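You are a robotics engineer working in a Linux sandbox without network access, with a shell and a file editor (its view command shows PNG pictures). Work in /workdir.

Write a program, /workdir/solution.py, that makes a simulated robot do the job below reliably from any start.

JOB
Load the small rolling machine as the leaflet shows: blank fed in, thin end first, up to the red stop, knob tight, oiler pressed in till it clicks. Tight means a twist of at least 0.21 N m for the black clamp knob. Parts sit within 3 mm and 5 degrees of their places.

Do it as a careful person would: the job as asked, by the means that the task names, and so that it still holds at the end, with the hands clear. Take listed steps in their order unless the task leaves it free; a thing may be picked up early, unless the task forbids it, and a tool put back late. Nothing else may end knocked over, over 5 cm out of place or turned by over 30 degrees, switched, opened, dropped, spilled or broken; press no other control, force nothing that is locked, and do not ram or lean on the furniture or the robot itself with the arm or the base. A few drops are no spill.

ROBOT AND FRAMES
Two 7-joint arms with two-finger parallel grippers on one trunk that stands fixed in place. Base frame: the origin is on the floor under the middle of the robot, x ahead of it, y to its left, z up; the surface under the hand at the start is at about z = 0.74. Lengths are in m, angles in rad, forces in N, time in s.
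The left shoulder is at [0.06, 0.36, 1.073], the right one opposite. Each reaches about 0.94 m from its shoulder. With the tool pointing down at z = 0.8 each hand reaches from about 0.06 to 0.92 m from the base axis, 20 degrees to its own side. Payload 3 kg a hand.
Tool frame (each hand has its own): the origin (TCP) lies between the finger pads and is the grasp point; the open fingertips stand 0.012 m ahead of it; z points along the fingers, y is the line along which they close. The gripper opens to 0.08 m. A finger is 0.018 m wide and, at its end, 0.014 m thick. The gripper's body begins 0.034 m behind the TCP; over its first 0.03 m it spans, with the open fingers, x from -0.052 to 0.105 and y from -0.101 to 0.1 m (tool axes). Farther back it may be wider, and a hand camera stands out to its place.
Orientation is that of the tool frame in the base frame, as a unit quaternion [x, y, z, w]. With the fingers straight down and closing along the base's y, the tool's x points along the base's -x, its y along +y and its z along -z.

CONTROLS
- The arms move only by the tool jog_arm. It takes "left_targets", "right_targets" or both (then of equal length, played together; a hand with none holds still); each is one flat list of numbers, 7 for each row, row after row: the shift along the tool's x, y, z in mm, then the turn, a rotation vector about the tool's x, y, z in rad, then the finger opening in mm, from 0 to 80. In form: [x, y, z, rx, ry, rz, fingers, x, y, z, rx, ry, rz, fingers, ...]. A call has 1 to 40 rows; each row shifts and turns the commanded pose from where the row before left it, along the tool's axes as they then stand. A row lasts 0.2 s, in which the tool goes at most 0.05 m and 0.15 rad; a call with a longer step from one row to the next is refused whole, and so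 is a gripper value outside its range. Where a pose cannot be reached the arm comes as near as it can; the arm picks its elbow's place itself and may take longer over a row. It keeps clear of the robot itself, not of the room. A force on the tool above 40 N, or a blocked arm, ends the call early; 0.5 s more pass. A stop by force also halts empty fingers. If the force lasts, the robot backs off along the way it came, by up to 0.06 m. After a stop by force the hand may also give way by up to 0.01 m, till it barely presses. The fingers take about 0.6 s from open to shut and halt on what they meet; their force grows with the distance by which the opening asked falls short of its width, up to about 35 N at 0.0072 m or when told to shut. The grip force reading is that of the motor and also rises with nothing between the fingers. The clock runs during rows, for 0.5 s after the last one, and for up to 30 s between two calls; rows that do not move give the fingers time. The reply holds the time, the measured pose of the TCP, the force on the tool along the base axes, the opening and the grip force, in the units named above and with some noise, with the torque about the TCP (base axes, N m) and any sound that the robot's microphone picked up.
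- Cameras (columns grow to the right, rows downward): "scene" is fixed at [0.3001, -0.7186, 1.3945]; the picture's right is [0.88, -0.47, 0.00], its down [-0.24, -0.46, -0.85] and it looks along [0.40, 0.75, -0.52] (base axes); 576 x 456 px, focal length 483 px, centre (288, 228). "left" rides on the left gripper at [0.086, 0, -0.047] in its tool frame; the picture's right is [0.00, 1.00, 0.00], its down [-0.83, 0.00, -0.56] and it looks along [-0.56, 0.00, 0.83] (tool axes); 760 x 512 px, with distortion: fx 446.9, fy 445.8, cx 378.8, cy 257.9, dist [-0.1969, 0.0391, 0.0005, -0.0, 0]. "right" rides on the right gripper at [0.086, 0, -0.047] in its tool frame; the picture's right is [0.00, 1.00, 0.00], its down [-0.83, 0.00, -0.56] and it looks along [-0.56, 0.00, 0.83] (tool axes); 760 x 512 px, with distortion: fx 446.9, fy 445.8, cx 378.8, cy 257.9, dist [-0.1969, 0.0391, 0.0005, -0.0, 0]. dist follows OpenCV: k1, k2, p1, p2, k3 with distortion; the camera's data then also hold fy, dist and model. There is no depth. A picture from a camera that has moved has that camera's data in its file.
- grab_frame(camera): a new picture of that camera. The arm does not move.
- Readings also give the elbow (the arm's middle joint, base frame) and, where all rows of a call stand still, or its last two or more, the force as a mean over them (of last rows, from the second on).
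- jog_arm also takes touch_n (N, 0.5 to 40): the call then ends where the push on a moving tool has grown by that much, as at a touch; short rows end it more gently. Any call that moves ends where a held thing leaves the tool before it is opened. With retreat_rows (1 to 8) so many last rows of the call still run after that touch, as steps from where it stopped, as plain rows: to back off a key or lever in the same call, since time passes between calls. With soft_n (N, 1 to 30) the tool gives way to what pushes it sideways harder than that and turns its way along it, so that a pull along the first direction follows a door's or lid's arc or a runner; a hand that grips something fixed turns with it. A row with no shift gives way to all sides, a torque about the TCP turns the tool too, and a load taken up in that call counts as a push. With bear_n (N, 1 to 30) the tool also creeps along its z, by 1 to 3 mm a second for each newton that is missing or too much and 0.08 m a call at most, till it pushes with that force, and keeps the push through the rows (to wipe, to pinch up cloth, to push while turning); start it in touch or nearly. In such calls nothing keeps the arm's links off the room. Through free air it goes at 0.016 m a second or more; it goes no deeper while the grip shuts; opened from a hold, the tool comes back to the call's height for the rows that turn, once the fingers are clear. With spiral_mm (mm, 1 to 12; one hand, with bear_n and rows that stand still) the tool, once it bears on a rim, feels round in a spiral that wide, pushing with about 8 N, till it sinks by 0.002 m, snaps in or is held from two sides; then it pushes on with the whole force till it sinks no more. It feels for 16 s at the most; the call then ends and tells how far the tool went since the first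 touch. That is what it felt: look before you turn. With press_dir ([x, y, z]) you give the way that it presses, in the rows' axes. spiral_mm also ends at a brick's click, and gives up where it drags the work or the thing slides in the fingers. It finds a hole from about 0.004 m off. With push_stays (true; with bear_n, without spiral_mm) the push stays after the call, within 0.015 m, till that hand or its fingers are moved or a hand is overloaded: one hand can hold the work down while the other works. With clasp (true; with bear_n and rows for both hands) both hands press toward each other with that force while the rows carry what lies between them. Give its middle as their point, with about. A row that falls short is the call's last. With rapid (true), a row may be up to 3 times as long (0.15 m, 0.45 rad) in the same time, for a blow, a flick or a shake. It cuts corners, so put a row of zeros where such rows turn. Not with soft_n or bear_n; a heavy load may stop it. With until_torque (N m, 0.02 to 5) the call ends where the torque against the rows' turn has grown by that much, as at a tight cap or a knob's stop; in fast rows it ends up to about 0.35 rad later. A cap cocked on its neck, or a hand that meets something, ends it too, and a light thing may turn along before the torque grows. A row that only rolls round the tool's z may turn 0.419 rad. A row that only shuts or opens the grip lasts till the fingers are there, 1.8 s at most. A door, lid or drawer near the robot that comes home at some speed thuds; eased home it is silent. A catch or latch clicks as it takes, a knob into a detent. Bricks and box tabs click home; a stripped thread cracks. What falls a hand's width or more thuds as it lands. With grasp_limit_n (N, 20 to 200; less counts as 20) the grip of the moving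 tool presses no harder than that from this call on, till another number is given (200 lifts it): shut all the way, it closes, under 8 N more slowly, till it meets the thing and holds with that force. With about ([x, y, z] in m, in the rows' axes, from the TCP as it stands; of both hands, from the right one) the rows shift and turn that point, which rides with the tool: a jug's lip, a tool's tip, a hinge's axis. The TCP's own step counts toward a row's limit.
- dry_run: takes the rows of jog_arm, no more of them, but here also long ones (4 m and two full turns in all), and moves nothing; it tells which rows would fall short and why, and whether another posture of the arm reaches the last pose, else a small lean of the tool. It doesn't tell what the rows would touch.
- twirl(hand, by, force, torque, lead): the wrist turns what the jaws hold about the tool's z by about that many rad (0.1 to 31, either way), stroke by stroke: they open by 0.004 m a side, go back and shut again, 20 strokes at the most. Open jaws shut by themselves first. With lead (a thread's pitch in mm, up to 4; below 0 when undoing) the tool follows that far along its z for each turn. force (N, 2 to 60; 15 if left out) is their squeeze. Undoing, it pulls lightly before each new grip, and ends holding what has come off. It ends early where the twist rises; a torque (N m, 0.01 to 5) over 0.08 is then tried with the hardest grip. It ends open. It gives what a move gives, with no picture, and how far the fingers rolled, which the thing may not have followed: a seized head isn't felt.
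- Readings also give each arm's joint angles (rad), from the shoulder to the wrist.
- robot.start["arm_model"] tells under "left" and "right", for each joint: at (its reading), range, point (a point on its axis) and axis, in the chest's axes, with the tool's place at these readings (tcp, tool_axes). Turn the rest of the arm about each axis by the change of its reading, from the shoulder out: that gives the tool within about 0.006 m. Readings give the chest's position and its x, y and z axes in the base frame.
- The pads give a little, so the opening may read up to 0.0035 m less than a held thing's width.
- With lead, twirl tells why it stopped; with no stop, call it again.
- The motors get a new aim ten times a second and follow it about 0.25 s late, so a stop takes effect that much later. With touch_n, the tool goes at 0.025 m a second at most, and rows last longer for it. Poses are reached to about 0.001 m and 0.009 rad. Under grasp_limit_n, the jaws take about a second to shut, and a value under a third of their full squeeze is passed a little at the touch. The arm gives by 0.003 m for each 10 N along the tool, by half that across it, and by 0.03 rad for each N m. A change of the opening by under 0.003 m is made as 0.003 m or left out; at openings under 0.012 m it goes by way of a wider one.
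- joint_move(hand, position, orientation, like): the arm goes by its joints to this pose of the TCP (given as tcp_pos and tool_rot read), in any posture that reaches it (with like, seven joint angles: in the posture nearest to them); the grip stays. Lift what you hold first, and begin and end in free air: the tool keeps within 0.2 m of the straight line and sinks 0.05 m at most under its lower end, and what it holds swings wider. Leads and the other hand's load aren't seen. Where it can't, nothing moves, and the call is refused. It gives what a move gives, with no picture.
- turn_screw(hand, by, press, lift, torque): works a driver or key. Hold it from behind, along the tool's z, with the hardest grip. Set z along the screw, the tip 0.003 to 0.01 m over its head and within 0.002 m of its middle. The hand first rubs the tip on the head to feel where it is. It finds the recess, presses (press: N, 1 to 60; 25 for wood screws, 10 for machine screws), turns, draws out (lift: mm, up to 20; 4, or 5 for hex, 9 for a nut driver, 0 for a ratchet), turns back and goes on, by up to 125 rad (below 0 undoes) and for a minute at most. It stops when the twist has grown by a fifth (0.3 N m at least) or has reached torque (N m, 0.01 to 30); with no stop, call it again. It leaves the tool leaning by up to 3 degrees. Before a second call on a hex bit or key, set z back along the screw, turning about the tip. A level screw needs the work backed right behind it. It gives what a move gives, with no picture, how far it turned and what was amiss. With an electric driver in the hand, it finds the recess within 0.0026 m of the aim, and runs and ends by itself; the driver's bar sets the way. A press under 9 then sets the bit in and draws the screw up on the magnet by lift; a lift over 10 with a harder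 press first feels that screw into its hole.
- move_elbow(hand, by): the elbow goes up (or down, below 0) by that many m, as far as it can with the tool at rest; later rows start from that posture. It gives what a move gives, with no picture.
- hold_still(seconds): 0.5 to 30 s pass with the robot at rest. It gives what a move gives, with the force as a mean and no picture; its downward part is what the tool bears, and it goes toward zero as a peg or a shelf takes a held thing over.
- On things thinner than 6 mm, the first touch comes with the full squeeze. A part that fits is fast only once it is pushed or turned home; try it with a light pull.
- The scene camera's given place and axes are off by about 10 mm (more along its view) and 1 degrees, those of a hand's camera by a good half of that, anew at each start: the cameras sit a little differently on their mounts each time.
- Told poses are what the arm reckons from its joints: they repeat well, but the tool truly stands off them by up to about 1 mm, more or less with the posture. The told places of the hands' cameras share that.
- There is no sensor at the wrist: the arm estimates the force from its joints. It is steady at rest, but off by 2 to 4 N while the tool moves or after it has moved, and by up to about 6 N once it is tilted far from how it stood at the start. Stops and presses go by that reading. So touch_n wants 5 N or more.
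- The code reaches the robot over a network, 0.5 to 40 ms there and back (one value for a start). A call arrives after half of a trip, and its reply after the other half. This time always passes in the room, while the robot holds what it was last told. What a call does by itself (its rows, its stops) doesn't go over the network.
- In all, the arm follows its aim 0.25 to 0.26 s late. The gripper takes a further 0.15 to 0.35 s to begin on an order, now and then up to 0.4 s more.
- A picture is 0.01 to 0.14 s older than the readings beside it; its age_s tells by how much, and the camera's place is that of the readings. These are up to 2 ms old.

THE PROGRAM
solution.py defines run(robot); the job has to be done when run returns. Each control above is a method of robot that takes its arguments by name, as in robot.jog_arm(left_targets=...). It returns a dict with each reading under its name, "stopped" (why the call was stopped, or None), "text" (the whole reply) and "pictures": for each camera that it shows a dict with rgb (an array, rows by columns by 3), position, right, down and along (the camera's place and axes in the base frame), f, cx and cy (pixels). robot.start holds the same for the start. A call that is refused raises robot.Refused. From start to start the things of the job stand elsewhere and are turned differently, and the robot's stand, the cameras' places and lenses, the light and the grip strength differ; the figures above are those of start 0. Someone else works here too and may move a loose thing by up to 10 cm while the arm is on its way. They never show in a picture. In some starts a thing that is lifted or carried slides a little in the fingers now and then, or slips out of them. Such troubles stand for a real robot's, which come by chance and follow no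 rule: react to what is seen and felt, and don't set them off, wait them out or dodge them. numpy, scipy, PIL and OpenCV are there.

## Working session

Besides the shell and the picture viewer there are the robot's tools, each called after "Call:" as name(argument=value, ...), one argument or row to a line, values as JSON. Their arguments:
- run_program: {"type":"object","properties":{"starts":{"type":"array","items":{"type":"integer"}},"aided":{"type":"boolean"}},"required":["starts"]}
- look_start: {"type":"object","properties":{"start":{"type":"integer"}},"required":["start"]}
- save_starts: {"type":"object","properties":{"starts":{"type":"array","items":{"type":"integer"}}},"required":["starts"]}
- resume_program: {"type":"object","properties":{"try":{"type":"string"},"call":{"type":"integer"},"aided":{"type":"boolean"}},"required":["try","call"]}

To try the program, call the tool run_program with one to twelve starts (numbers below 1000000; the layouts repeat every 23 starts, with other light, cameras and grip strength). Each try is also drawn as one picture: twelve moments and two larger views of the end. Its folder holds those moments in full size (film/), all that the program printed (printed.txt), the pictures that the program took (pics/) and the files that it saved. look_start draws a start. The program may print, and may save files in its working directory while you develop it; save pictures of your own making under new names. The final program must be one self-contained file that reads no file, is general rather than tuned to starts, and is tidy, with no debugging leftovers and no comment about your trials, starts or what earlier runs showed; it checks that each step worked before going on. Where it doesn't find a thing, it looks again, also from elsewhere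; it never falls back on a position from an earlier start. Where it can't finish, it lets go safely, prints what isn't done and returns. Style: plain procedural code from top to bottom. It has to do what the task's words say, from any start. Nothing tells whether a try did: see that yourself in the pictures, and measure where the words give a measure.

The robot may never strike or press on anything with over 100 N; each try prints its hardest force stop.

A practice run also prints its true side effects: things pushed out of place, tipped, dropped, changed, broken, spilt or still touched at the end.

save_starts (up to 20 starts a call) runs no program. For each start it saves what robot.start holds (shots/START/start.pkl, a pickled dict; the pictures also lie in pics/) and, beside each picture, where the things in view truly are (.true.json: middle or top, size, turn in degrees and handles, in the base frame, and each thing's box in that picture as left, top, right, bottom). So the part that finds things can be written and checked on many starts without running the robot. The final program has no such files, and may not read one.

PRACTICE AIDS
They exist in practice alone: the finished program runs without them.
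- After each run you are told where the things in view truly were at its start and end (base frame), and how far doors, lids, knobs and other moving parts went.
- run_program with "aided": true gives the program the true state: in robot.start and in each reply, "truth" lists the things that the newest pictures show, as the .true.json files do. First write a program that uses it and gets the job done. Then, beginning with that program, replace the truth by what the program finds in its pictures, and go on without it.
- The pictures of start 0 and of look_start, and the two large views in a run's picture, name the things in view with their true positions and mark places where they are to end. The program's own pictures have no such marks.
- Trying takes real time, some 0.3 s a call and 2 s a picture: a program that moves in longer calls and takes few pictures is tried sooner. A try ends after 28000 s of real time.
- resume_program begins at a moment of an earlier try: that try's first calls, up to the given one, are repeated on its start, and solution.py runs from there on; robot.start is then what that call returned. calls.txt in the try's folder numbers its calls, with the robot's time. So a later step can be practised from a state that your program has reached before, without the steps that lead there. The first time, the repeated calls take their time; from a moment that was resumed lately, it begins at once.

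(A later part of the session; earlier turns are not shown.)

```bash
cd /workdir && cat src/30_see.py src/40_room.py
```

```text
# ---------------------------------------------------------------- pictures

MOUNT = {"left": np.eye(4), "right": np.eye(4)}       # how each camera truly sits, against how it is told


def make_view(hand, picture, tool, opening):
    """A hand camera's picture with its place, the fingers that hide a part of it, and its colour slopes."""
    u, _, vt = np.linalg.svd(np.array([picture["right"], picture["down"], picture["along"]], float).T)
    rgb = cv2.GaussianBlur(picture["rgb"].astype(np.float32), (0, 0), 0.7)
    level = cv2.blur(cv2.dilate(rgb, np.ones((9, 9))) + cv2.erode(rgb, np.ones((9, 9))), (3, 3)) / 2 + 25
    gx, gy = (cv2.Sobel(rgb, cv2.CV_32F, *d, scale=1 / 8) / level for d in ((1, 0), (0, 1)))
    return {"hand": hand, "told": frame(np.array(picture["position"]) * 1000, u @ vt), "off": np.eye(4),
            "focal": np.array([picture["f"], picture.get("fy", picture["f"])]),
            "centre": np.array([picture["cx"], picture["cy"]]), "dist": np.array(picture["dist"], float),
            "tool": tool, "fingers": [(FINGER, tool @ turn(EZ, a) @ shift(0, opening / 2, 0)) for a in (0, 180)],
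            "rgb": rgb, "slopes": np.dstack([(gx * gx).mean(2), (gx * gy).mean(2), (gy * gy).mean(2)])}


def camera(view):
    return view["told"] @ MOUNT[view["hand"]] @ view["off"]


def project(view, points):
    """The pixels of these points, and which of them lie in the picture."""
    local = carry(inv(camera(view)), points)
    depth = np.maximum(local[..., 2], 1.0)
    x, y = (local[..., 0] / depth).clip(-1.5, 1.5), (local[..., 1] / depth).clip(-1.5, 1.5)
    k1, k2, p1, p2, k3 = view["dist"]
    r2 = x * x + y * y
    bulge = 1 + r2 * (k1 + r2 * (k2 + r2 * k3))
    pixels = np.stack([x * bulge + 2 * p1 * x * y + p2 * (r2 + 2 * x * x),
                       y * bulge + 2 * p2 * x * y + p1 * (r2 + 2 * y * y)], -1) * view["focal"] + view["centre"]
    inside = (local[..., 2] > 20) & (pixels > 4).all(-1) & (pixels < np.array(view["rgb"].shape[1::-1]) - 5).all(-1)
    return pixels, inside


def sample(image, pixels):
    flat = pixels.reshape(-1, 2).astype(np.float32)
    padded = np.resize(flat, (len(flat) // 1024 + 1, 1024, 2)) if len(flat) else np.zeros((1, 1, 2), np.float32)
    values = cv2.remap(image, padded, None, cv2.INTER_LINEAR, borderMode=cv2.BORDER_REPLICATE)
    return values.reshape(-1, *image.shape[2:])[:len(flat)].reshape(pixels.shape[:-1] + image.shape[2:])


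def seen_edges(model, pose, view, others):
    """The model's edge points that this view shows: their numbers, places, pixels and normals in the picture."""
    eye = camera(view)[:3, 3]
    to_eye = carry(inv(pose), eye) - model["at"]
    front1, front2 = (to_eye * model["n1"]).sum(1) > 0, (to_eye * model["n2"]).sum(1) > 0
    index = np.nonzero((front1 != front2) | (model["sharp"] & front1))[0]
    points = carry(pose, model["at"][index])
    pixels, keep = project(view, points)
    for other, other_pose in [(model, pose)] + view["fingers"] + others:
        keep[keep] = ~hidden_by(other, other_pose, points[keep], eye)
    index, points, pixels = index[keep], points[keep], pixels[keep]
    way = project(view, points + model["way"][index] @ pose[:3, :3].T)[0] - pixels
    normals = way[:, ::-1] * (1, -1) / (np.linalg.norm(way, axis=1, keepdims=True) + 1e-9)
    return index, points, pixels, normals


def edge_strength(view, pixels, normals):
    xx, xy, yy = np.moveaxis(sample(view["slopes"], pixels), -1, 0)
    nx, ny = normals[..., 0], normals[..., 1]
    across = np.maximum(xx * nx * nx + 2 * xy * nx * ny + yy * ny * ny, 0)
    return np.sqrt(across) - np.sqrt(np.maximum(xx + yy - across, 0))


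def best_slide(view, pixels, normals, slide):
    """The shift of a whole outline, up to slide pixels, that lays most of it on edges."""
    pixels, normals = pixels[::len(pixels) // 400 + 1], normals[::len(pixels) // 400 + 1]
    steps = np.arange(-slide, slide + 1.0)
    strength = edge_strength(view, pixels[:, None] + steps[:, None] * normals[:, None], normals[:, None])
    strength = ndimage.gaussian_filter1d(strength.clip(0, 0.08), 1.0, axis=1)
    shifts = np.stack(np.meshgrid(steps, steps), -1).reshape(-1, 2)
    shifts = shifts[np.linalg.norm(shifts, axis=1) <= slide]
    gain = strength[np.arange(len(pixels)), np.round(shifts @ normals.T).astype(int) + slide].sum(1)
    return shifts[(gain * (1 - 0.1 * np.linalg.norm(shifts, axis=1) / slide)).argmax()]


def match_edges(model, pose, view, others, reach, slide=0):
    """Looks across each edge point, up to reach pixels, for the edge in the picture.

    Gives the points, the pixels by which a shift of each would move it, its offset and a weight."""
    index, points, pixels, normals = seen_edges(model, pose, view, others)
    slid = best_slide(view, pixels, normals, slide) if slide and len(index) else np.zeros(2)
    steps = np.arange(-reach - 1.0, reach + 2)
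    strength = edge_strength(view, (pixels + slid)[:, None] + steps[:, None] * normals[:, None], normals[:, None])
    before, here, after = strength[:, :-2], strength[:, 1:-1], strength[:, 2:]
    merit = np.where((here > before) & (here >= after), np.sqrt(here.clip(0, 0.15)), 0)
    best = (merit * np.exp(-(steps[1:-1] / reach) ** 2)).argmax(1)
    pick = np.arange(len(best)), best
    bend = np.minimum(before[pick] - 2 * here[pick] + after[pick], -1e-9)
    offset = normals @ slid + steps[1:-1][best] + (0.5 * (before[pick] - after[pick]) / bend).clip(-0.5, 0.5)
    weight = np.where(merit[pick] > 0, ((here[pick] - 0.008) / 0.03).clip(0, 1), 0)
    slope = np.stack([((project(view, points + e)[0] - pixels) * normals).sum(1) for e in np.eye(3)], 1)
    return {"index": index, "points": points, "slope": slope, "offset": offset, "weight": weight}


def twist_rows(found, pose):
    """How the offsets change as the points shift along and turn about the axes of that pose."""
    axes = pose[:3, :3]
    return np.hstack([found["slope"] @ axes, np.cross(found["points"] - pose[:3, 3], found["slope"]) @ axes])


def robust_step(rows, offset, weight, stiffness, drift, scale):
    """The step that removes the offsets, held back by a spring to where the fit began; strays count little."""
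    step = np.zeros(rows.shape[1])
    for ease in (8, 3, 1.5, 1, 1):
        w = weight / (1 + ((offset - rows @ step) / (scale * ease)) ** 2) ** 2
        step = np.linalg.solve((rows.T * w) @ rows + np.diag(stiffness), rows.T @ (w * offset) - stiffness * drift)
    return step


def find_mount(hand, views):
    """Sets a camera's mount roughly, by where its pictures show the pads of the open fingers."""
    views = [v for v in views if v["hand"] == hand]
    MOUNT[hand] = np.eye(4)
    steady = cv2.GaussianBlur(np.median([v["slopes"] for v in views], axis=0), (0, 0), 2.5)
    view = {**views[0], "fingers": [], "slopes": steady}
    fingers = [(pad, pose) for pad, (_, pose) in zip(PADS, views[0]["fingers"])]
    points = np.vstack([carry(pose, pad["at"][::2]) for pad, pose in fingers])
    ways = np.vstack([pad["way"][::2] @ pose[:3, :3].T for pad, pose in fingers])
    shifts = np.mgrid[-21:21.1:1.4, -21:21.1:1.4, -32:32.1:2].reshape(3, -1).T
    points = points - (shifts @ view["told"][:3, :3].T)[:, None]
    pixels, inside = project(view, points)
    along = project(view, points + ways)[0] - pixels
    normals = along[..., ::-1] * (1, -1) / np.linalg.norm(along, axis=-1, keepdims=True)
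    gain = (edge_strength(view, pixels, normals).clip(0, 0.1) * inside).sum(1)
    MOUNT[hand] = shift(*shifts[gain.argmax()])


def calibrate(machine, views, others):
    """Fits the machine's pose, both cameras' mounts and each view's small error of pose together."""
    hands = list(MOUNT)
    spread = np.r_[50, 50, 3, 1e-4, 1e-4, 0.1, np.tile([10, 10, 15, 0.012, 0.012, 0.012], 2),
                   np.tile([0.6, 0.6, 0.6, 8e-4, 8e-4, 8e-4], len(views))]
    for reach, slide in ((3, 20), (3, 12), (3, 6), (3, 3), (3, 0), (2, 0), (2, 0)):
        rows, offset, weight = [], [], []
        for i, view in enumerate(views):
            bare = {**view, "fingers": [], "off": np.eye(4)}
            found = [match_edges(MACHINE, machine, view, others, reach, slide)]
            found += [match_edges(pad, pose, bare, [], reach, slide // 3) for pad, (_, pose) in zip(PADS, view["fingers"])]
            for edges in found:
                row = np.zeros((len(edges["offset"]), len(spread)))
                mount = 6 + 6 * hands.index(view["hand"])
                row[:, mount:mount + 6] = -twist_rows(edges, camera(view))
                if edges is found[0]:
                    row[:, :6], row[:, 18 + 6 * i:24 + 6 * i] = twist_rows(edges, machine), row[:, mount:mount + 6]
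                rows.append(row), offset.append(edges["offset"]), weight.append(edges["weight"])
        drift = np.concatenate([np.zeros(6)] + [np.r_[p[:3, 3], rotvec(p)]
                                                for p in [MOUNT[h] for h in hands] + [v["off"] for v in views]])
        step = robust_step(np.vstack(rows), np.concatenate(offset), 0.2 * np.concatenate(weight),
                           spread ** -2.0, drift, 0.5 + max(reach, slide / 2) / 3).reshape(-1, 6)
        machine = nudged(machine, step[0])
        for hand, change in zip(hands, step[1:3]):
            MOUNT[hand] = nudged(MOUNT[hand], change)
        for view, change in zip(views, step[3:]):
            view["off"] = nudged(view["off"], change)
    return machine


def refine(model, pose, views, others, spread, passes, axes=np.eye(3), pivot=None):
    """Fits a thing's pose to the pictures; spread tells how far it may be off along and about these axes."""
    origin = frame(carry(pose, model["middle"]) if pivot is None else pivot, axes)
    drift = np.zeros(6)
    for reach, slide in passes:
        found = [match_edges(model, pose, v, others, reach, slide) for v in views]
        step = robust_step(np.vstack([twist_rows(f, origin) for f in found]),
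                           np.concatenate([f["offset"] for f in found]),
                           0.3 * np.concatenate([f["weight"] for f in found]),
                           np.asarray(spread, float) ** -2, drift, 0.5 + reach / 3)
        moved = nudged(origin, step)
        pose, origin, drift = moved @ inv(origin) @ pose, frame(moved[:3, 3], axes), drift + step
    return pose


def edge_support(model, pose, views, others):
    """The share of the model's visible edges that the pictures bear out, and how many points were in view."""
    found = [match_edges(model, pose, v, others, 2) for v in views]
    good = np.concatenate([f["weight"] * np.exp(-(f["offset"] / 1.2) ** 2) for f in found])
    return good.sum() / max(len(good), 1), len(good)


# ---------------------------------------------------------------- colours

BENCH_TINT = {}                       # the bench's colour in each camera, against which all others are judged
CELL = 4.0
PLAN_X, PLAN_Y = np.arange(440, 1090, CELL), np.arange(-780, 660, CELL)
PLAN = np.stack(np.meshgrid(PLAN_X, PLAN_Y, indexing="ij"), -1)


def outline_mask(view, things, grow):
    """The pixels that these things cover."""
    mask = np.zeros(view["rgb"].shape[:2], np.uint8)
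    for model, pose in things:
        for part in model["solids"]:
            corners = carry(pose, part["corners"])
            if len(corners) <= 12:
                share = np.linspace(0, 1, 7)[:, None, None, None]
                corners = (corners * share + corners[:, None] * (1 - share)).reshape(-1, 3)
            corners = corners[carry(inv(camera(view)), corners)[:, 2] > 10]
            if len(corners) > 2:
                cv2.fillConvexPoly(mask, cv2.convexHull(project(view, corners)[0].round().astype(np.int32)), 1)
    return cv2.dilate(mask, np.ones((2 * grow + 1,) * 2, np.uint8)) > 0


def colours(view):
    """For each colour of the job, where the picture shows it."""
    if "colours" not in view:
        level = np.log(view["rgb"] + 6)
        tint = np.dstack([level[..., 0] - level[..., 1], level[..., 0] - level[..., 2]])
        free = ~outline_mask(view, view["fingers"], 12)
        if view["hand"] not in BENCH_TINT:
            lit = tint[free & (level[..., 1] > np.percentile(level[..., 1], 30)) & (tint[..., 0] > -0.1)]
            BENCH_TINT[view["hand"]] = np.median(lit[lit[:, 1] > np.percentile(lit[:, 1], 80)], axis=0)
        rg, rb = np.moveaxis(tint - BENCH_TINT[view["hand"]], -1, 0)
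        bench = (np.abs(rg) < 0.07) & (np.abs(rb) < 0.15)
        light = level[..., 1] - np.median(level[..., 1][bench] if bench.mean() > 0.02 else level[..., 1])
        red = rg > 0.62
        green = (rg < -0.35) & (rb - rg > -0.12)
        blue = (rb < -0.8) & (rb - rg < -0.33)
        plain = (rb < -0.17) & ~green & ~blue
        view["free"] = free
        view["colours"] = {"red": red, "green": green, "blue": blue, "bench": bench,
                           "gold": ((rb > 0.25) | (rg > 0.14)) & ~red,
                           "black": plain & (light < -0.55), "grey": plain & (light > -0.7)}
    return view["colours"]


def colour_votes(view, colour, points, blind=None):
    """For each point whether the picture shows that colour there, and whether it can tell."""
    shown = colours(view)[colour]
    pixels, counts = project(view, points)
    column, row = np.moveaxis(np.where(counts[..., None], pixels, 0).round().astype(int), -1, 0)
    counts &= view["free"][row, column] if blind is None else (view["free"] & ~blind)[row, column]
    return shown[row, column] & counts, counts


def plan_view(views, colour, heights, blinds=None):
    """Over the bench, the share of the pictures that show that colour at these heights."""
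    points = np.dstack([PLAN, np.broadcast_to(heights, PLAN.shape[:2])])
    votes = [colour_votes(v, colour, points, b) for v, b in zip(views, blinds or [None] * len(views))]
    return (np.sum([v[0] for v in votes], 0) / (np.sum([v[1] for v in votes], 0) + 0.3)).astype(np.float32)


def best_overlay(patches, yaws, z):
    """Where a pattern of rectangles, each on its plan view and with its weight, fits best: the score and the pose."""
    size = int(max(np.abs(box).max() for _, box, _ in patches) * 1.2 / CELL) + 2
    x, y = np.meshgrid(*[np.arange(-size, size + 1) * CELL] * 2, indexing="ij")
    best = -np.inf, None
    for yaw in yaws:
        c, s = np.cos(np.radians(yaw)), np.sin(np.radians(yaw))
        u, v = c * x + s * y, c * y - s * x
        score = 0
        for plan, (x0, x1, y0, y1), weight in patches:
            kernel = ((u >= x0) & (u <= x1) & (v >= y0) & (v <= y1)).astype(np.float32)
            score = score + cv2.filter2D(plan, -1, kernel * weight / kernel.sum(), borderType=cv2.BORDER_CONSTANT)
        if score.max() > best[0]:
            best = score.max(), shift(*PLAN[np.unravel_index(score.argmax(), score.shape)], z) @ turn(EZ, yaw)
    return best


def spot_machine(views, bench_z):
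    """The machine by its pattern: a bright rail with dark pockets, the dark lid and the black rack beside it."""
    grey, black = (plan_view(views, c, bench_z + RAIL_Z) for c in ("grey", "black"))
    low_bench, low_black = (plan_view(views, c, bench_z + 2) for c in ("bench", "black"))
    lid = plan_view(views, "black", bench_z + 123)
    return best_overlay([(grey, (-30, 44, -180, -120), 0.2), (grey, (-92, -60, -20, 10), 0.1),
                         *[(black, (-18, 18, y - 10, y + 10), 0.1) for y in (*REST_YS, STUD[1])],
                         (lid, (-88, 88, 120, 205), 0.15), (low_black, (-120, -80, -365, -75), 0.1),
                         (low_black, (-178, -132, 20, 125), 0.1), (low_bench, (-30, 44, -335, -315), 0.05)],
                        range(-12, 13, 3), bench_z)



# ---------------------------------------------------------------- what is known of the room

SCENE = {"bench": 740.0, "top": None, "machine": None, "leaflet": None}
PARTS = {}                            # the pose of each loose part, by its name
LAST_SEEN = {}                        # for a part that has gone missing, where it last was
DONE = []                             # the parts that are fitted
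HELD = {}                             # for a hand that holds a part: its name and its pose in the tool's frame
MAP_CORNER, MAP_SIZE = np.array([400.0, -800.0]), (800, 1500)
GAPS = np.array([1, 2, 3, 5, 8, 12, 20])
TRAVEL_Z = 140.0                      # what travels stays this high, above any loose part


def kind(name):
    return name.split()[-1]


def model_of(name):
    return MODELS[kind(name)]


def loose_parts():
    return [name for name in PARTS if name not in DONE]


def surroundings(*left_out):
    """The things that may hide something or stand in the way, each as its model and its pose."""
    fixed = [(m, SCENE[key]) for m, key in ((MACHINE, "machine"), (LEAFLET, "leaflet")) if SCENE[key] is not None]
    return fixed + [(model_of(name), pose) for name, pose in PARTS.items() if name not in left_out]


def height_map(things):
    """For each mm of the bench, how high these things stand on it."""
    heights = np.zeros(MAP_SIZE, np.float32)
    for model, pose in things:
        for part in model["solids"]:
            corners = carry(pose, part["corners"]) - (*MAP_CORNER, SCENE["bench"])
            low = np.floor(corners[:, :2].min(0)).astype(int).clip(0, MAP_SIZE)
            high = (np.ceil(corners[:, :2].max(0)).astype(int) + 1).clip(0, MAP_SIZE)
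            x, y = np.ogrid[low[0]:high[0], low[1]:high[1]]
            top = np.full(high - low, np.inf)
            for a, b, c, d in ConvexHull(corners).equations:
                if c > 1e-3:
                    top = np.minimum(top, (0.3 * np.hypot(a, b) - d - a * x - b * y) / c)
            for a, b, d in ConvexHull(corners[:, :2]).equations:
                top[a * x + b * y + d > 0.3] = 0
            patch = heights[low[0]:high[0], low[1]:high[1]]
            patch[:] = np.maximum(patch, top)
    return heights


def widened(heights, gap):
    return cv2.dilate(heights, cv2.getStructuringElement(cv2.MORPH_ELLIPSE, (2 * gap + 1,) * 2))


def obstacle_map(things):
    """The height map, widened by each of the gaps."""
    layers = [height_map(things)]
    for step in np.diff(np.r_[0, GAPS]):
        layers.append(widened(layers[-1], int(step)))
    return np.dstack(layers[1:])


def height_at(heights, points):
    cell = np.round(points[..., :2] - MAP_CORNER).astype(int).clip(0, np.array(MAP_SIZE) - 1)
    return heights[cell[..., 0], cell[..., 1]] + SCENE["bench"]


def carry_all(poses, points):
    return points @ poses[:, :3, :3].transpose(0, 2, 1) + poses[:, None, :3, 3]


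def gap_of(obstacles, points, headroom):
    """For each set of points, the widest of the gaps that they keep; headroom is the share of it kept from above."""
    spare = (points[..., 2:] - height_at(obstacles, points)).min(-2)
    return np.where(spare >= np.maximum(GAPS * headroom, 0.8), GAPS, 0).max(-1)


# ---------------------------------------------------------------- what the arms can reach

SHOULDER = {}
ROLL_MIDDLE, ROLL_SWING = {"left": 45.0, "right": -45.0}, 164.0
UPPER_ARM, FOREARM, WRIST_OFFSET, WRIST_BACK = 326.6, 392.8, 88.0, 207.0
DOWN = np.diag([-1.0, 1.0, -1.0, 1.0])
HAND_SKIN, FINGER_SKIN = skin(HAND["solids"], 9.0), skin(FINGER["solids"], 4.0)
HAND_SKIN = HAND_SKIN[depth_in(HAND, HAND_SKIN) < 1]
WRIST_SKIN = np.vstack([ring(-EZ * 66 * np.cos(a), EZ, 66 * np.sin(a), n) for a, n in ((0, 1), (0.5, 8), (1, 14), (1.5, 18))])


def posture(hand, tools):
    """For each tool pose: the reach to spare, the wrist's roll and its bend to spare, and its two joints."""
    z = tools[:, :3, 2]
    back = tools[:, :3, 3] - WRIST_BACK * z
    along = ((back - SHOULDER[hand]) * z).sum(1)
    across = back - SHOULDER[hand] - along[:, None] * z
    radius = np.linalg.norm(across, axis=1)
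    out = across / radius[:, None]
    stretch = np.hypot(along, radius - WRIST_OFFSET)
    roll = np.degrees(np.arctan2((out * tools[:, :3, 1]).sum(1), -(out * tools[:, :3, 0]).sum(1)))
    corner = np.arccos(((FOREARM ** 2 + stretch ** 2 - UPPER_ARM ** 2) / (2 * FOREARM * stretch)).clip(-1, 1))
    return {"reach": np.minimum(UPPER_ARM + FOREARM - stretch, stretch - 220),
            "roll": (roll - ROLL_MIDDLE[hand] + 180) % 360 - 180,
            "bend": np.degrees(np.arctan2(radius - WRIST_OFFSET, along) - corner) + 21,
            "joints": np.stack([back, back - WRIST_OFFSET * out], 1)}


def strain(hand, tools):
    """A cost for each tool pose that grows toward the arm's limits and is endless beyond them."""
    arm = posture(hand, tools)
    spare = np.array([arm["reach"] - 4, ROLL_SWING - 14 - np.abs(arm["roll"]), arm["bend"] - 4])
    cost = (3 * np.exp(-spare.clip(0) / np.array([[14], [14], [8]]))).sum(0)
    return np.where((spare > 0).all(0), cost, np.inf)


def finger_points(opening):
    one = FINGER_SKIN + EY * opening / 2
    return np.vstack([one, one * (1, -1, 1)])


def body_points(hand, tools):
    wrist = posture(hand, tools)["joints"][:, :, None] + WRIST_SKIN
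    return np.concatenate([carry_all(tools, HAND_SKIN), wrist.reshape(len(tools), -1, 3)], 1)


def lean_and_yaw(tool):
    """A tool's turn, split into a turn about the vertical and then a lean."""
    level = upright(tool, EZ, -EZ)[:3, :3]
    return rotvec(tool[:3, :3] @ level.T), np.arctan2(-level[0, 1], level[1, 1])


def sweep(hand, start, end):
    """Poses along the straight way between two; the hand turns the way round that its wrist allows."""
    (lean0, yaw0), (lean1, yaw1) = lean_and_yaw(start), lean_and_yaw(end)
    ways = []
    for swing in (yaw1 - yaw0 + np.pi) % (2 * np.pi) - np.pi + np.array([0, -2 * np.pi, 2 * np.pi]):
        count = int(max(np.linalg.norm(end[:3, 3] - start[:3, 3]) / 42, np.hypot(swing, np.linalg.norm(lean1 - lean0)) / 0.13)) + 1
        ways.append(np.array([frame(start[:3, 3] * (1 - s) + end[:3, 3] * s,
                                    rot(lean0 * (1 - s) + lean1 * s) @ rot(EZ * (yaw0 + swing * s)) @ DOWN[:3, :3])
                              for s in np.linspace(0, 1, count + 1)]))
        if np.abs(np.diff(posture(hand, ways[-1])["roll"])).max() < 180:
            return ways[-1]
    return ways[0]


def line(start, end, stride=42.0, swing=0.13):
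    """Poses in even steps from one pose to another, without the first."""
    way, spin = end[:3, 3] - start[:3, 3], rotvec(end[:3, :3] @ start[:3, :3].T)
    count = int(max(np.linalg.norm(way) / stride, np.linalg.norm(spin) / swing)) + 1
    return [frame(start[:3, 3] + way * s, rot(spin * s) @ start[:3, :3]) for s in np.arange(1, count + 1) / count]
```

```bash
cd /workdir && cat src/50_move.py src/60_find.py
```

```text
# ---------------------------------------------------------------- moving and looking

LINK = {}                             # the robot and its newest readings
JAWS = {"left": 80.0, "right": 80.0}  # the opening last asked of each hand
AIM = {}                              # the pose last asked of each hand
HEARD = []                            # what the microphone has picked up
OTHER = {"left": "right", "right": "left"}


class Trouble(Exception):
    """A step did not go as it should."""


def order(control, **arguments):
    try:
        LINK["reply"] = getattr(LINK["robot"], control)(**arguments)
    except LINK["robot"].Refused as refusal:
        raise Trouble(f"{control} was refused: {refusal}")
    HEARD.append(str(LINK["reply"].get("heard", "")))
    return LINK["reply"]


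def reading(hand, name):
    return np.array(LINK["reply"][f"{hand}_{name}"], float)


def tool_pose(hand):
    return frame(reading(hand, "tcp_pos") * 1000, Rotation.from_quat(reading(hand, "tool_rot")).as_matrix())


def width(hand):
    return float(reading(hand, "grip_width")) * 1000


def follow(hand, poses, still=0, **options):
    """Leads the tool through the poses, and tells why it was stopped, if it was."""
    path = [AIM[hand]] + list(poses)
    steps = [inv(a) @ b for a, b in zip(path, poses)] + [np.eye(4)] * still
    rows = np.array([[*step[:3, 3], *rotvec(step), JAWS[hand]] for step in steps])
    AIM[hand] = path[-1]
    for first in range(0, len(rows), 40):
        reply = order("jog_arm", **{f"{hand}_targets": rows[first:first + 40].ravel().tolist()}, **options)
        if "row's line" in reply["text"]:
            on_line = [pose for a, b in zip(path, poses) for pose in [a] + line(a, b, 0.1, 0.002)]
            AIM[hand] = min(on_line, key=lambda pose, now=tool_pose(hand): np.hypot(*miss(pose, now)))
        elif reply["stopped"] or "out of reach" in reply["text"]:
            AIM[hand] = tool_pose(hand)
        else:
            continue
        break
    if hand in HELD and (width(hand) < 4 or "left the tool" in reply["text"]):
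        name = HELD.pop(hand)[0]
        LAST_SEEN[name] = tool_pose(hand)[:3, 3]
        raise Trouble(f"the {name} has slipped out of the fingers")
    return reply["stopped"]


def set_jaws(hand, opening):
    JAWS[hand] = float(np.clip(opening, 0, 80))
    follow(hand, [], still=2)


def miss(a, b):
    """How far two poses lie apart, in mm and in degrees."""
    return np.linalg.norm(a[:3, 3] - b[:3, 3]), np.degrees(np.linalg.norm(rotvec(inv(a) @ b)))


def move(hand, poses, still=0):
    """A move through free air, which has to arrive."""
    stopped = follow(hand, poses, still)
    distance, angle = miss(tool_pose(hand), poses[-1])
    if stopped or distance > 12 or angle > 5:
        raise Trouble(f"the {hand} hand did not arrive ({stopped or 'out of reach'})")
    now, aim = tool_pose(hand), AIM[hand]     # the arm rounds its aim; a larger gap is an error in the note of it
    gap, twist = now[:3, 3] - aim[:3, 3], rotvec(now @ inv(aim))
    AIM[hand] = frame(now[:3, 3] - gap.clip(-0.6, 0.6), rot(-twist.clip(-0.006, 0.006)) @ now[:3, :3])


def load_points(hand):
    """Points on the fingers and on what they hold, in the tool's frame."""
    points = finger_points(max(width(hand), JAWS[hand]))
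    if hand in HELD:
        name, in_hand = HELD[hand]
        points = np.vstack([points, carry(in_hand, skin(model_of(name)["solids"], 8.0))])
    return points


def route(hand, start, end):
    """The way from one pose to another: straight up, across above everything, and straight down."""
    across = sweep(hand, start, end)
    points = np.concatenate([body_points(hand, across), carry_all(across, load_points(hand))], 1)
    floor = height_at(obstacle_map(surroundings())[..., -1], points) + 15
    lift = (np.maximum(floor, SCENE["bench"] + TRAVEL_Z) - points[..., 2]).max(1)
    across[:, 2, 3] = np.maximum(across[:, 2, 3], (across[:, 2, 3] + lift).max())
    across = sweep(hand, across[0], across[-1])
    return line(start, across[0]) + list(across[1:]) + line(across[-1], end)


def parking(hand):
    return shift(SHOULDER[hand][0] + 330, SHOULDER[hand][1] * 1.3, SCENE["bench"] + 330) @ DOWN


def park(hand):
    if miss(tool_pose(hand), parking(hand))[0] > 30:
        move(hand, route(hand, AIM[hand], parking(hand)))


def travel(hand, target):
    park(OTHER[hand])
    move(hand, route(hand, AIM[hand], target), still=1)


def snap(hand):
    picture = LINK["robot"].grab_frame(camera=hand)["pictures"][hand]
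    return make_view(hand, picture, tool_pose(hand), width(hand))


CAMERA_IN_TOOL = shift(86, 0, -47) @ turn(EY, -34.2) @ turn(EZ, 90)


def viewpoints(target, azimuths, elevations, distance):
    """Tool poses whose camera looks at the target along each of these azimuths, down by each of these elevations."""
    return np.array([frame(target) @ turn(EZ, a) @ turn(EY, 90 + e) @ turn(EZ, 90) @ shift(0, 0, -distance)
                     @ inv(CAMERA_IN_TOOL) for a, e in zip(azimuths, elevations)])


def look_at(hand, target, azimuth, elevation, distance):
    """A picture of the target, from as near to the wished side as the arm gets."""
    sideways, up = (g.ravel() for g in np.meshgrid(np.arange(-90, 91, 10), np.arange(-30, 21, 5)))
    tools = viewpoints(target, azimuth + sideways, elevation + up, distance)
    cost = strain(hand, tools) + (sideways / 25) ** 2 + (up / 10) ** 2
    points = np.concatenate([body_points(hand, tools), carry_all(tools, load_points(hand))], 1)
    floor = np.maximum(height_at(obstacle_map(surroundings())[..., -1], points) + 15, SCENE["bench"] + TRAVEL_Z)
    cost[(points[..., 2] < floor).any(1)] = np.inf
    if np.isinf(cost.min()):
        return []
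    JAWS[hand] = 80.0
    travel(hand, tools[cost.argmin()])
    return [snap(hand)]


# For each hand: the point of the machine's frame to look at, the azimuth, the elevation and the distance.
SURVEY = {"right": [((-60, -330, 0), -60, 62, 400), ((-80, -320, 0), 0, 66, 400), ((-40, -220, 0), 75, 55, 390),
                    ((-10, -140, 20), 35, 78, 330), ((0, -100, 40), 5, 42, 300)],
          "left": [((-60, 180, 0), 55, 62, 400), ((-90, 170, 0), 0, 66, 400), ((-60, 110, 0), -75, 58, 400),
                   ((-20, -30, 20), -35, 78, 330), ((0, -60, 40), -5, 42, 300)]}


def survey():
    views = []
    for hand, looks in SURVEY.items():
        for point, *side in looks:
            views += look_at(hand, carry(SCENE["machine"], point), *side)
    return views


def connect(robot):
    """Takes in the robot's stand; gives the pictures of the start."""
    LINK.update(robot=robot, reply=robot.start)
    chest = frame(np.array(robot.start["chest position"]) * 1000, np.array(robot.start["chest axes"], float).T)
    for hand in JAWS:
        AIM[hand] = tool_pose(hand)
        SHOULDER[hand] = carry(chest, np.array(robot.start["arm_model"][hand]["point"][1]) * 1000)
    return [make_view(hand, robot.start["pictures"][hand], tool_pose(hand), width(hand)) for hand in JAWS]

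# ---------------------------------------------------------------- finding the parts

VOXEL = 3.0
ROUGH = [(3, 8), (3, 4), (3, 0), (2, 0)]
PAINTED = {k: skin([MODELS[k]["solids"][i] for i in solids], 7.0) for k, (_, solids) in PAINT.items()}
BODY_MIDDLE = {"pusher": (0, 0, 34), "oiler": (0, 0, 30)}
SKINS = {k: skin(model["solids"], 5.0) for k, model in MODELS.items()}


def stance(part_kind, axis, degrees):
    """The part as it lies on a level top, with its middle over the origin."""
    pose = turn(axis, degrees)
    middle = carry(pose, MODELS[part_kind]["middle"])
    return shift(-middle[0], -middle[1], -carry(pose, MODELS[part_kind]["corners"])[:, 2].min()) @ pose


def middle_of(name, pose=None):
    return carry(PARTS[name] if pose is None else pose, model_of(name)["middle"])


def blind_spots(view, colour):
    """The pixels in which the machine or the leaflet may pass for a part of that colour."""
    if "fixed" not in view:
        view["fixed"] = outline_mask(view, surroundings(*PARTS), 2)
    return view["fixed"] & (colour in ("black", "grey"))


def colour_share(views, colour, points, blinds):
    votes = [colour_votes(view, colour, points, blind) for view, blind in zip(views, blinds)]
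    return np.sum([v[0] for v in votes], 0) / (np.sum([v[1] for v in votes], 0) + 0.3)


def colour_match(part_kind, pose, views):
    """How much of the part's outline its colour fills, less what spills over it: 0 to 1."""
    colour, painted = PAINT[part_kind]
    solids = [MODELS[part_kind]["solids"][i] for i in painted]
    filled, total = 0, 1
    for view in views:
        outlines = [project(view, carry(pose, part["corners"]))[0].round().astype(np.int32) for part in solids]
        low = (np.vstack(outlines).min(0) - 14).clip(0)
        crop = np.s_[low[1]:max(np.vstack(outlines)[:, 1].max() + 14, 0), low[0]:max(np.vstack(outlines)[:, 0].max() + 14, 0)]
        shown, free = colours(view)[colour][crop], view["free"][crop]
        if shown.size:
            inside = np.zeros(shown.shape, np.uint8)
            for outline in outlines:
                cv2.fillConvexPoly(inside, cv2.convexHull(outline - low.astype(np.int32)), 1)
            around = (widened(inside, 12) > widened(inside, 2)) & ~blind_spots(view, colour)[crop]
            filled += (shown & free & (inside > 0)).sum()
            total += (free & (inside > 0)).sum() + (shown & free & around).sum()
    return filled / total


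def judge(part_kind, pose, views, others):
    """A fit with its merit (0 to 1) and its weight of evidence, by the part's edges and its colour."""
    support, count = edge_support(MODELS[part_kind], pose, views, others)
    match = colour_match(part_kind, pose, views)
    usual = abs(angle_between(pose[:3, 2], EZ) - STANCES[part_kind][0][1]) < 20
    return {"pose": pose, "merit": support * min(1.0, match / 0.5) * min(1.0, count / 40),
            "evidence": (support - 0.2) * count * match * (1.0 if usual else 0.85)}


def fit_lying(part_kind, pose, views, others, leaning=False):
    """Fits a part that lies still. Unless it may lean, its height and tilt are kept."""
    tilt = (6.0 if leaning else 0.05) / MODELS[part_kind]["radius"]
    spread = [6, 6, 4 if leaning else 0.4, tilt, tilt, 0.2]
    return judge(part_kind, refine(MODELS[part_kind], pose, views, others, spread, ROUGH), views, others)


def best_fit(part_kind, guesses, views, others):
    """The best of the fits from these guesses; a leaning one counts only where it is clearly better."""
    views = [v for v in views if project(v, carry(guesses[0], SKINS[part_kind]))[1].any()]
    if not views:
        return {"pose": guesses[0], "merit": 0.0, "evidence": 0.0}
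    level = max((fit_lying(part_kind, guess, views, others) for guess in guesses), key=lambda fit: fit["evidence"])
    leaning = fit_lying(part_kind, level["pose"], views, others, True)
    better = leaning["merit"] > level["merit"] + (0.06 if len(views) > 1 else 0.15)
    differs = max(angle_between(leaning["pose"][2, :3], level["pose"][2, :3]), abs(leaning["pose"][2, 3] - level["pose"][2, 3])) > 3
    return leaning if better and differs else level


def look_alikes(part_kind, pose):
    """The pose, and those that are easily taken for it: turned about the vertical, or end for end."""
    centre = frame(carry(pose, BODY_MIDDLE.get(part_kind, MODELS[part_kind]["middle"])))
    angles = (0, 30, 60) if part_kind == "stop" else (0, 20, 40) if part_kind == "knob" else (0, 180)
    return [centre @ turn(EZ, angle) @ inv(centre) @ pose for angle in angles]


def guesses_at(part_kind, spot, views, blinds, ground):
    """The poses near this spot that lay most of the part within its colour, for each way it can lie."""
    half = int((MODELS[part_kind]["radius"] + 24) / VOXEL)
    corner = np.array([*(spot - half * VOXEL), SCENE["bench"]])
    size = np.array([2 * half + 1, 2 * half + 1, int((2 * MODELS[part_kind]["radius"] + 30) / VOXEL)]).clip(max=(99, 99, 54))
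    share = colour_share(views, PAINT[part_kind][0], np.moveaxis(np.indices(size), 0, -1) * VOXEL + corner, blinds)
    share = ndimage.gaussian_filter(share, 0.7)
    span = 45 if part_kind == "stop" else 18
    offsets = np.mgrid[-span:span + 1:3, -span:span + 1:3, :1].reshape(3, -1).T + (*spot, SCENE["bench"])
    guesses = []
    for number, lie in enumerate(STANCES[part_kind]):
        period = 360 // SECTORS[part_kind] if lie[1] % 180 == 0 else 360
        tries = []
        for yaw in range(0, period, 4 if part_kind == "guard" else 10):
            pose = turn(EZ, yaw) @ stance(part_kind, *lie)
            lowest = carry(pose, SKINS[part_kind])
            lowest = lowest[lowest[:, 2] < 12][::3] + offsets[:, None]
            places = offsets + np.outer((height_at(ground, lowest) - lowest[..., 2]).max(1).clip(0), EZ)
            cells = np.round((carry(pose, PAINTED[part_kind][::2]) + places[:, None] - corner) / VOXEL).astype(int).clip(0, size - 1)
            gain = share[cells[..., 0], cells[..., 1], cells[..., 2]].mean(1)
            tries.append((gain.max(), shift(*places[gain.argmax()]) @ pose))
        gains = np.array([t[0] for t in tries])
        peaks = [t for t, top in zip(tries, ndimage.maximum_filter1d(gains, 5, mode="wrap")) if t[0] >= top]
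        guesses += sorted(peaks, key=lambda t: -t[0])[:2] + ([] if number or part_kind == "guard" else tries[::2])
    best = max(gain for gain, _ in guesses)
    return [pose for gain, pose in guesses if gain > max(0.75 * best, 0.15)]


def blank_guesses(views):
    """The blank shows as a long bright strip with nothing bright beside it, at whatever height it lies."""
    found = []
    for z in (7, 26, RAIL_Z + 7, AXIS_Z):
        grey = plan_view(views, "grey", SCENE["bench"] + z)
        strip = [(grey, (-150, 150, -4, 4), 1.0), (grey, (-150, 150, 12, 20), -0.6), (grey, (-150, 150, -20, -12), -0.6)]
        pose = best_overlay(strip, range(0, 180, 4), SCENE["bench"] + z)[1]
        yaw = np.degrees(np.arctan2(pose[1, 0], pose[0, 0]))
        found.append(best_overlay(strip, yaw + np.arange(-3, 4), SCENE["bench"] + z))
    return [pose @ turn(EZ, flip) @ turn(EZ, 90) @ turn(EX, 90) @ shift(0, 0, along)
            for _, pose in sorted(found, key=lambda f: -f[0])[:3] for flip in (0, 180) for along in (-10, 0, 10)]


def search(part_kind, views, others, near=None):
    """Where the pictures show a part of this kind: a list of fits, the best first."""
    colour = PAINT[part_kind][0]
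    if part_kind == "blank":
        groups = [blank_guesses(views)]
    else:
        blinds = [blind_spots(view, colour) for view in views]
        ground = cv2.erode(height_map(surroundings(*PARTS)), np.ones((7, 7)))
        heights = (118, 28) if part_kind == "guard" else (14, 38) if part_kind in ("rest", "pusher", "stop") else (15,)
        floor = height_at(ground, PLAN).clip(max=SCENE["bench"] + (0 if part_kind == "guard" else PLATE_Z))
        plan = ndimage.gaussian_filter(np.max([plan_view(views, colour, floor + z, blinds) for z in heights], 0), 2.0)
        if near is not None:
            plan[np.linalg.norm(PLAN - near[:2], axis=-1) > 160] = 0
        peaks = np.nonzero((plan >= ndimage.maximum_filter(plan, 11)) & (plan > max(0.2, 0.45 * plan.max())))
        spots = PLAN[peaks][np.argsort(-plan[peaks])][:6]
        groups = [guesses_at(part_kind, spot, views, blinds, ground) for spot in spots]
    found = [best_fit(part_kind, guesses, views, others) for guesses in groups if guesses]
    found = [best_fit(part_kind, look_alikes(part_kind, fit["pose"]), views, others) for fit in found if fit["merit"] > 0.1]
    for model, pose in others:
        found = [f for f in found if (depth_in(model, carry(inv(pose) @ f["pose"], PAINTED[part_kind])) > -2).mean() < 0.3]
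    return sorted(found, key=lambda fit: -fit["evidence"])


def find_leaflet(views):
    """The leaflet by the edge where the bench's colour gives way to paper, then by its outline."""
    others = [(MACHINE, SCENE["machine"])]
    blinds = [outline_mask(view, others, 2) for view in views]
    bench = plan_view(views, "bench", SCENE["bench"], blinds)
    paper = plan_view(views, "grey", SCENE["bench"], blinds)
    paper[(PLAN[..., 0] < SCENE["machine"][0, 3] + 40)] = 0
    _, pose = best_overlay([(bench, (-24, -4, -210, 210), 1.0), (bench, (4, 60, -210, 210), -1.0), (paper, (4, 60, -210, 210), 0.5),
                            (bench, (0, 40, 215, 245), 0.3), (bench, (0, 40, -245, -215), 0.3)], range(-30, 31, 3), SCENE["bench"])
    return refine(LEAFLET, pose, views, others, [10, 20, 0.1, 1e-3, 1e-3, 0.05], [(3, 20), (3, 10), (3, 4), (2, 0)])


def find_top(views):
    """Where the bench's top is, short of its edges."""
    patches, count = ndimage.label(ndimage.binary_opening(plan_view(views, "bench", SCENE["bench"]) > 0.45, iterations=2))
    sizes = np.bincount(patches.ravel())[1:]
    cells = np.argwhere(np.isin(patches, 1 + np.nonzero(sizes > 0.2 * sizes.max())[0]))
    top = cv2.fillConvexPoly(np.zeros(PLAN.shape[:2], np.uint8), cv2.convexHull(cells[:, ::-1].astype(np.int32)), 1)
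    return ndimage.binary_erosion(top, iterations=4)
```

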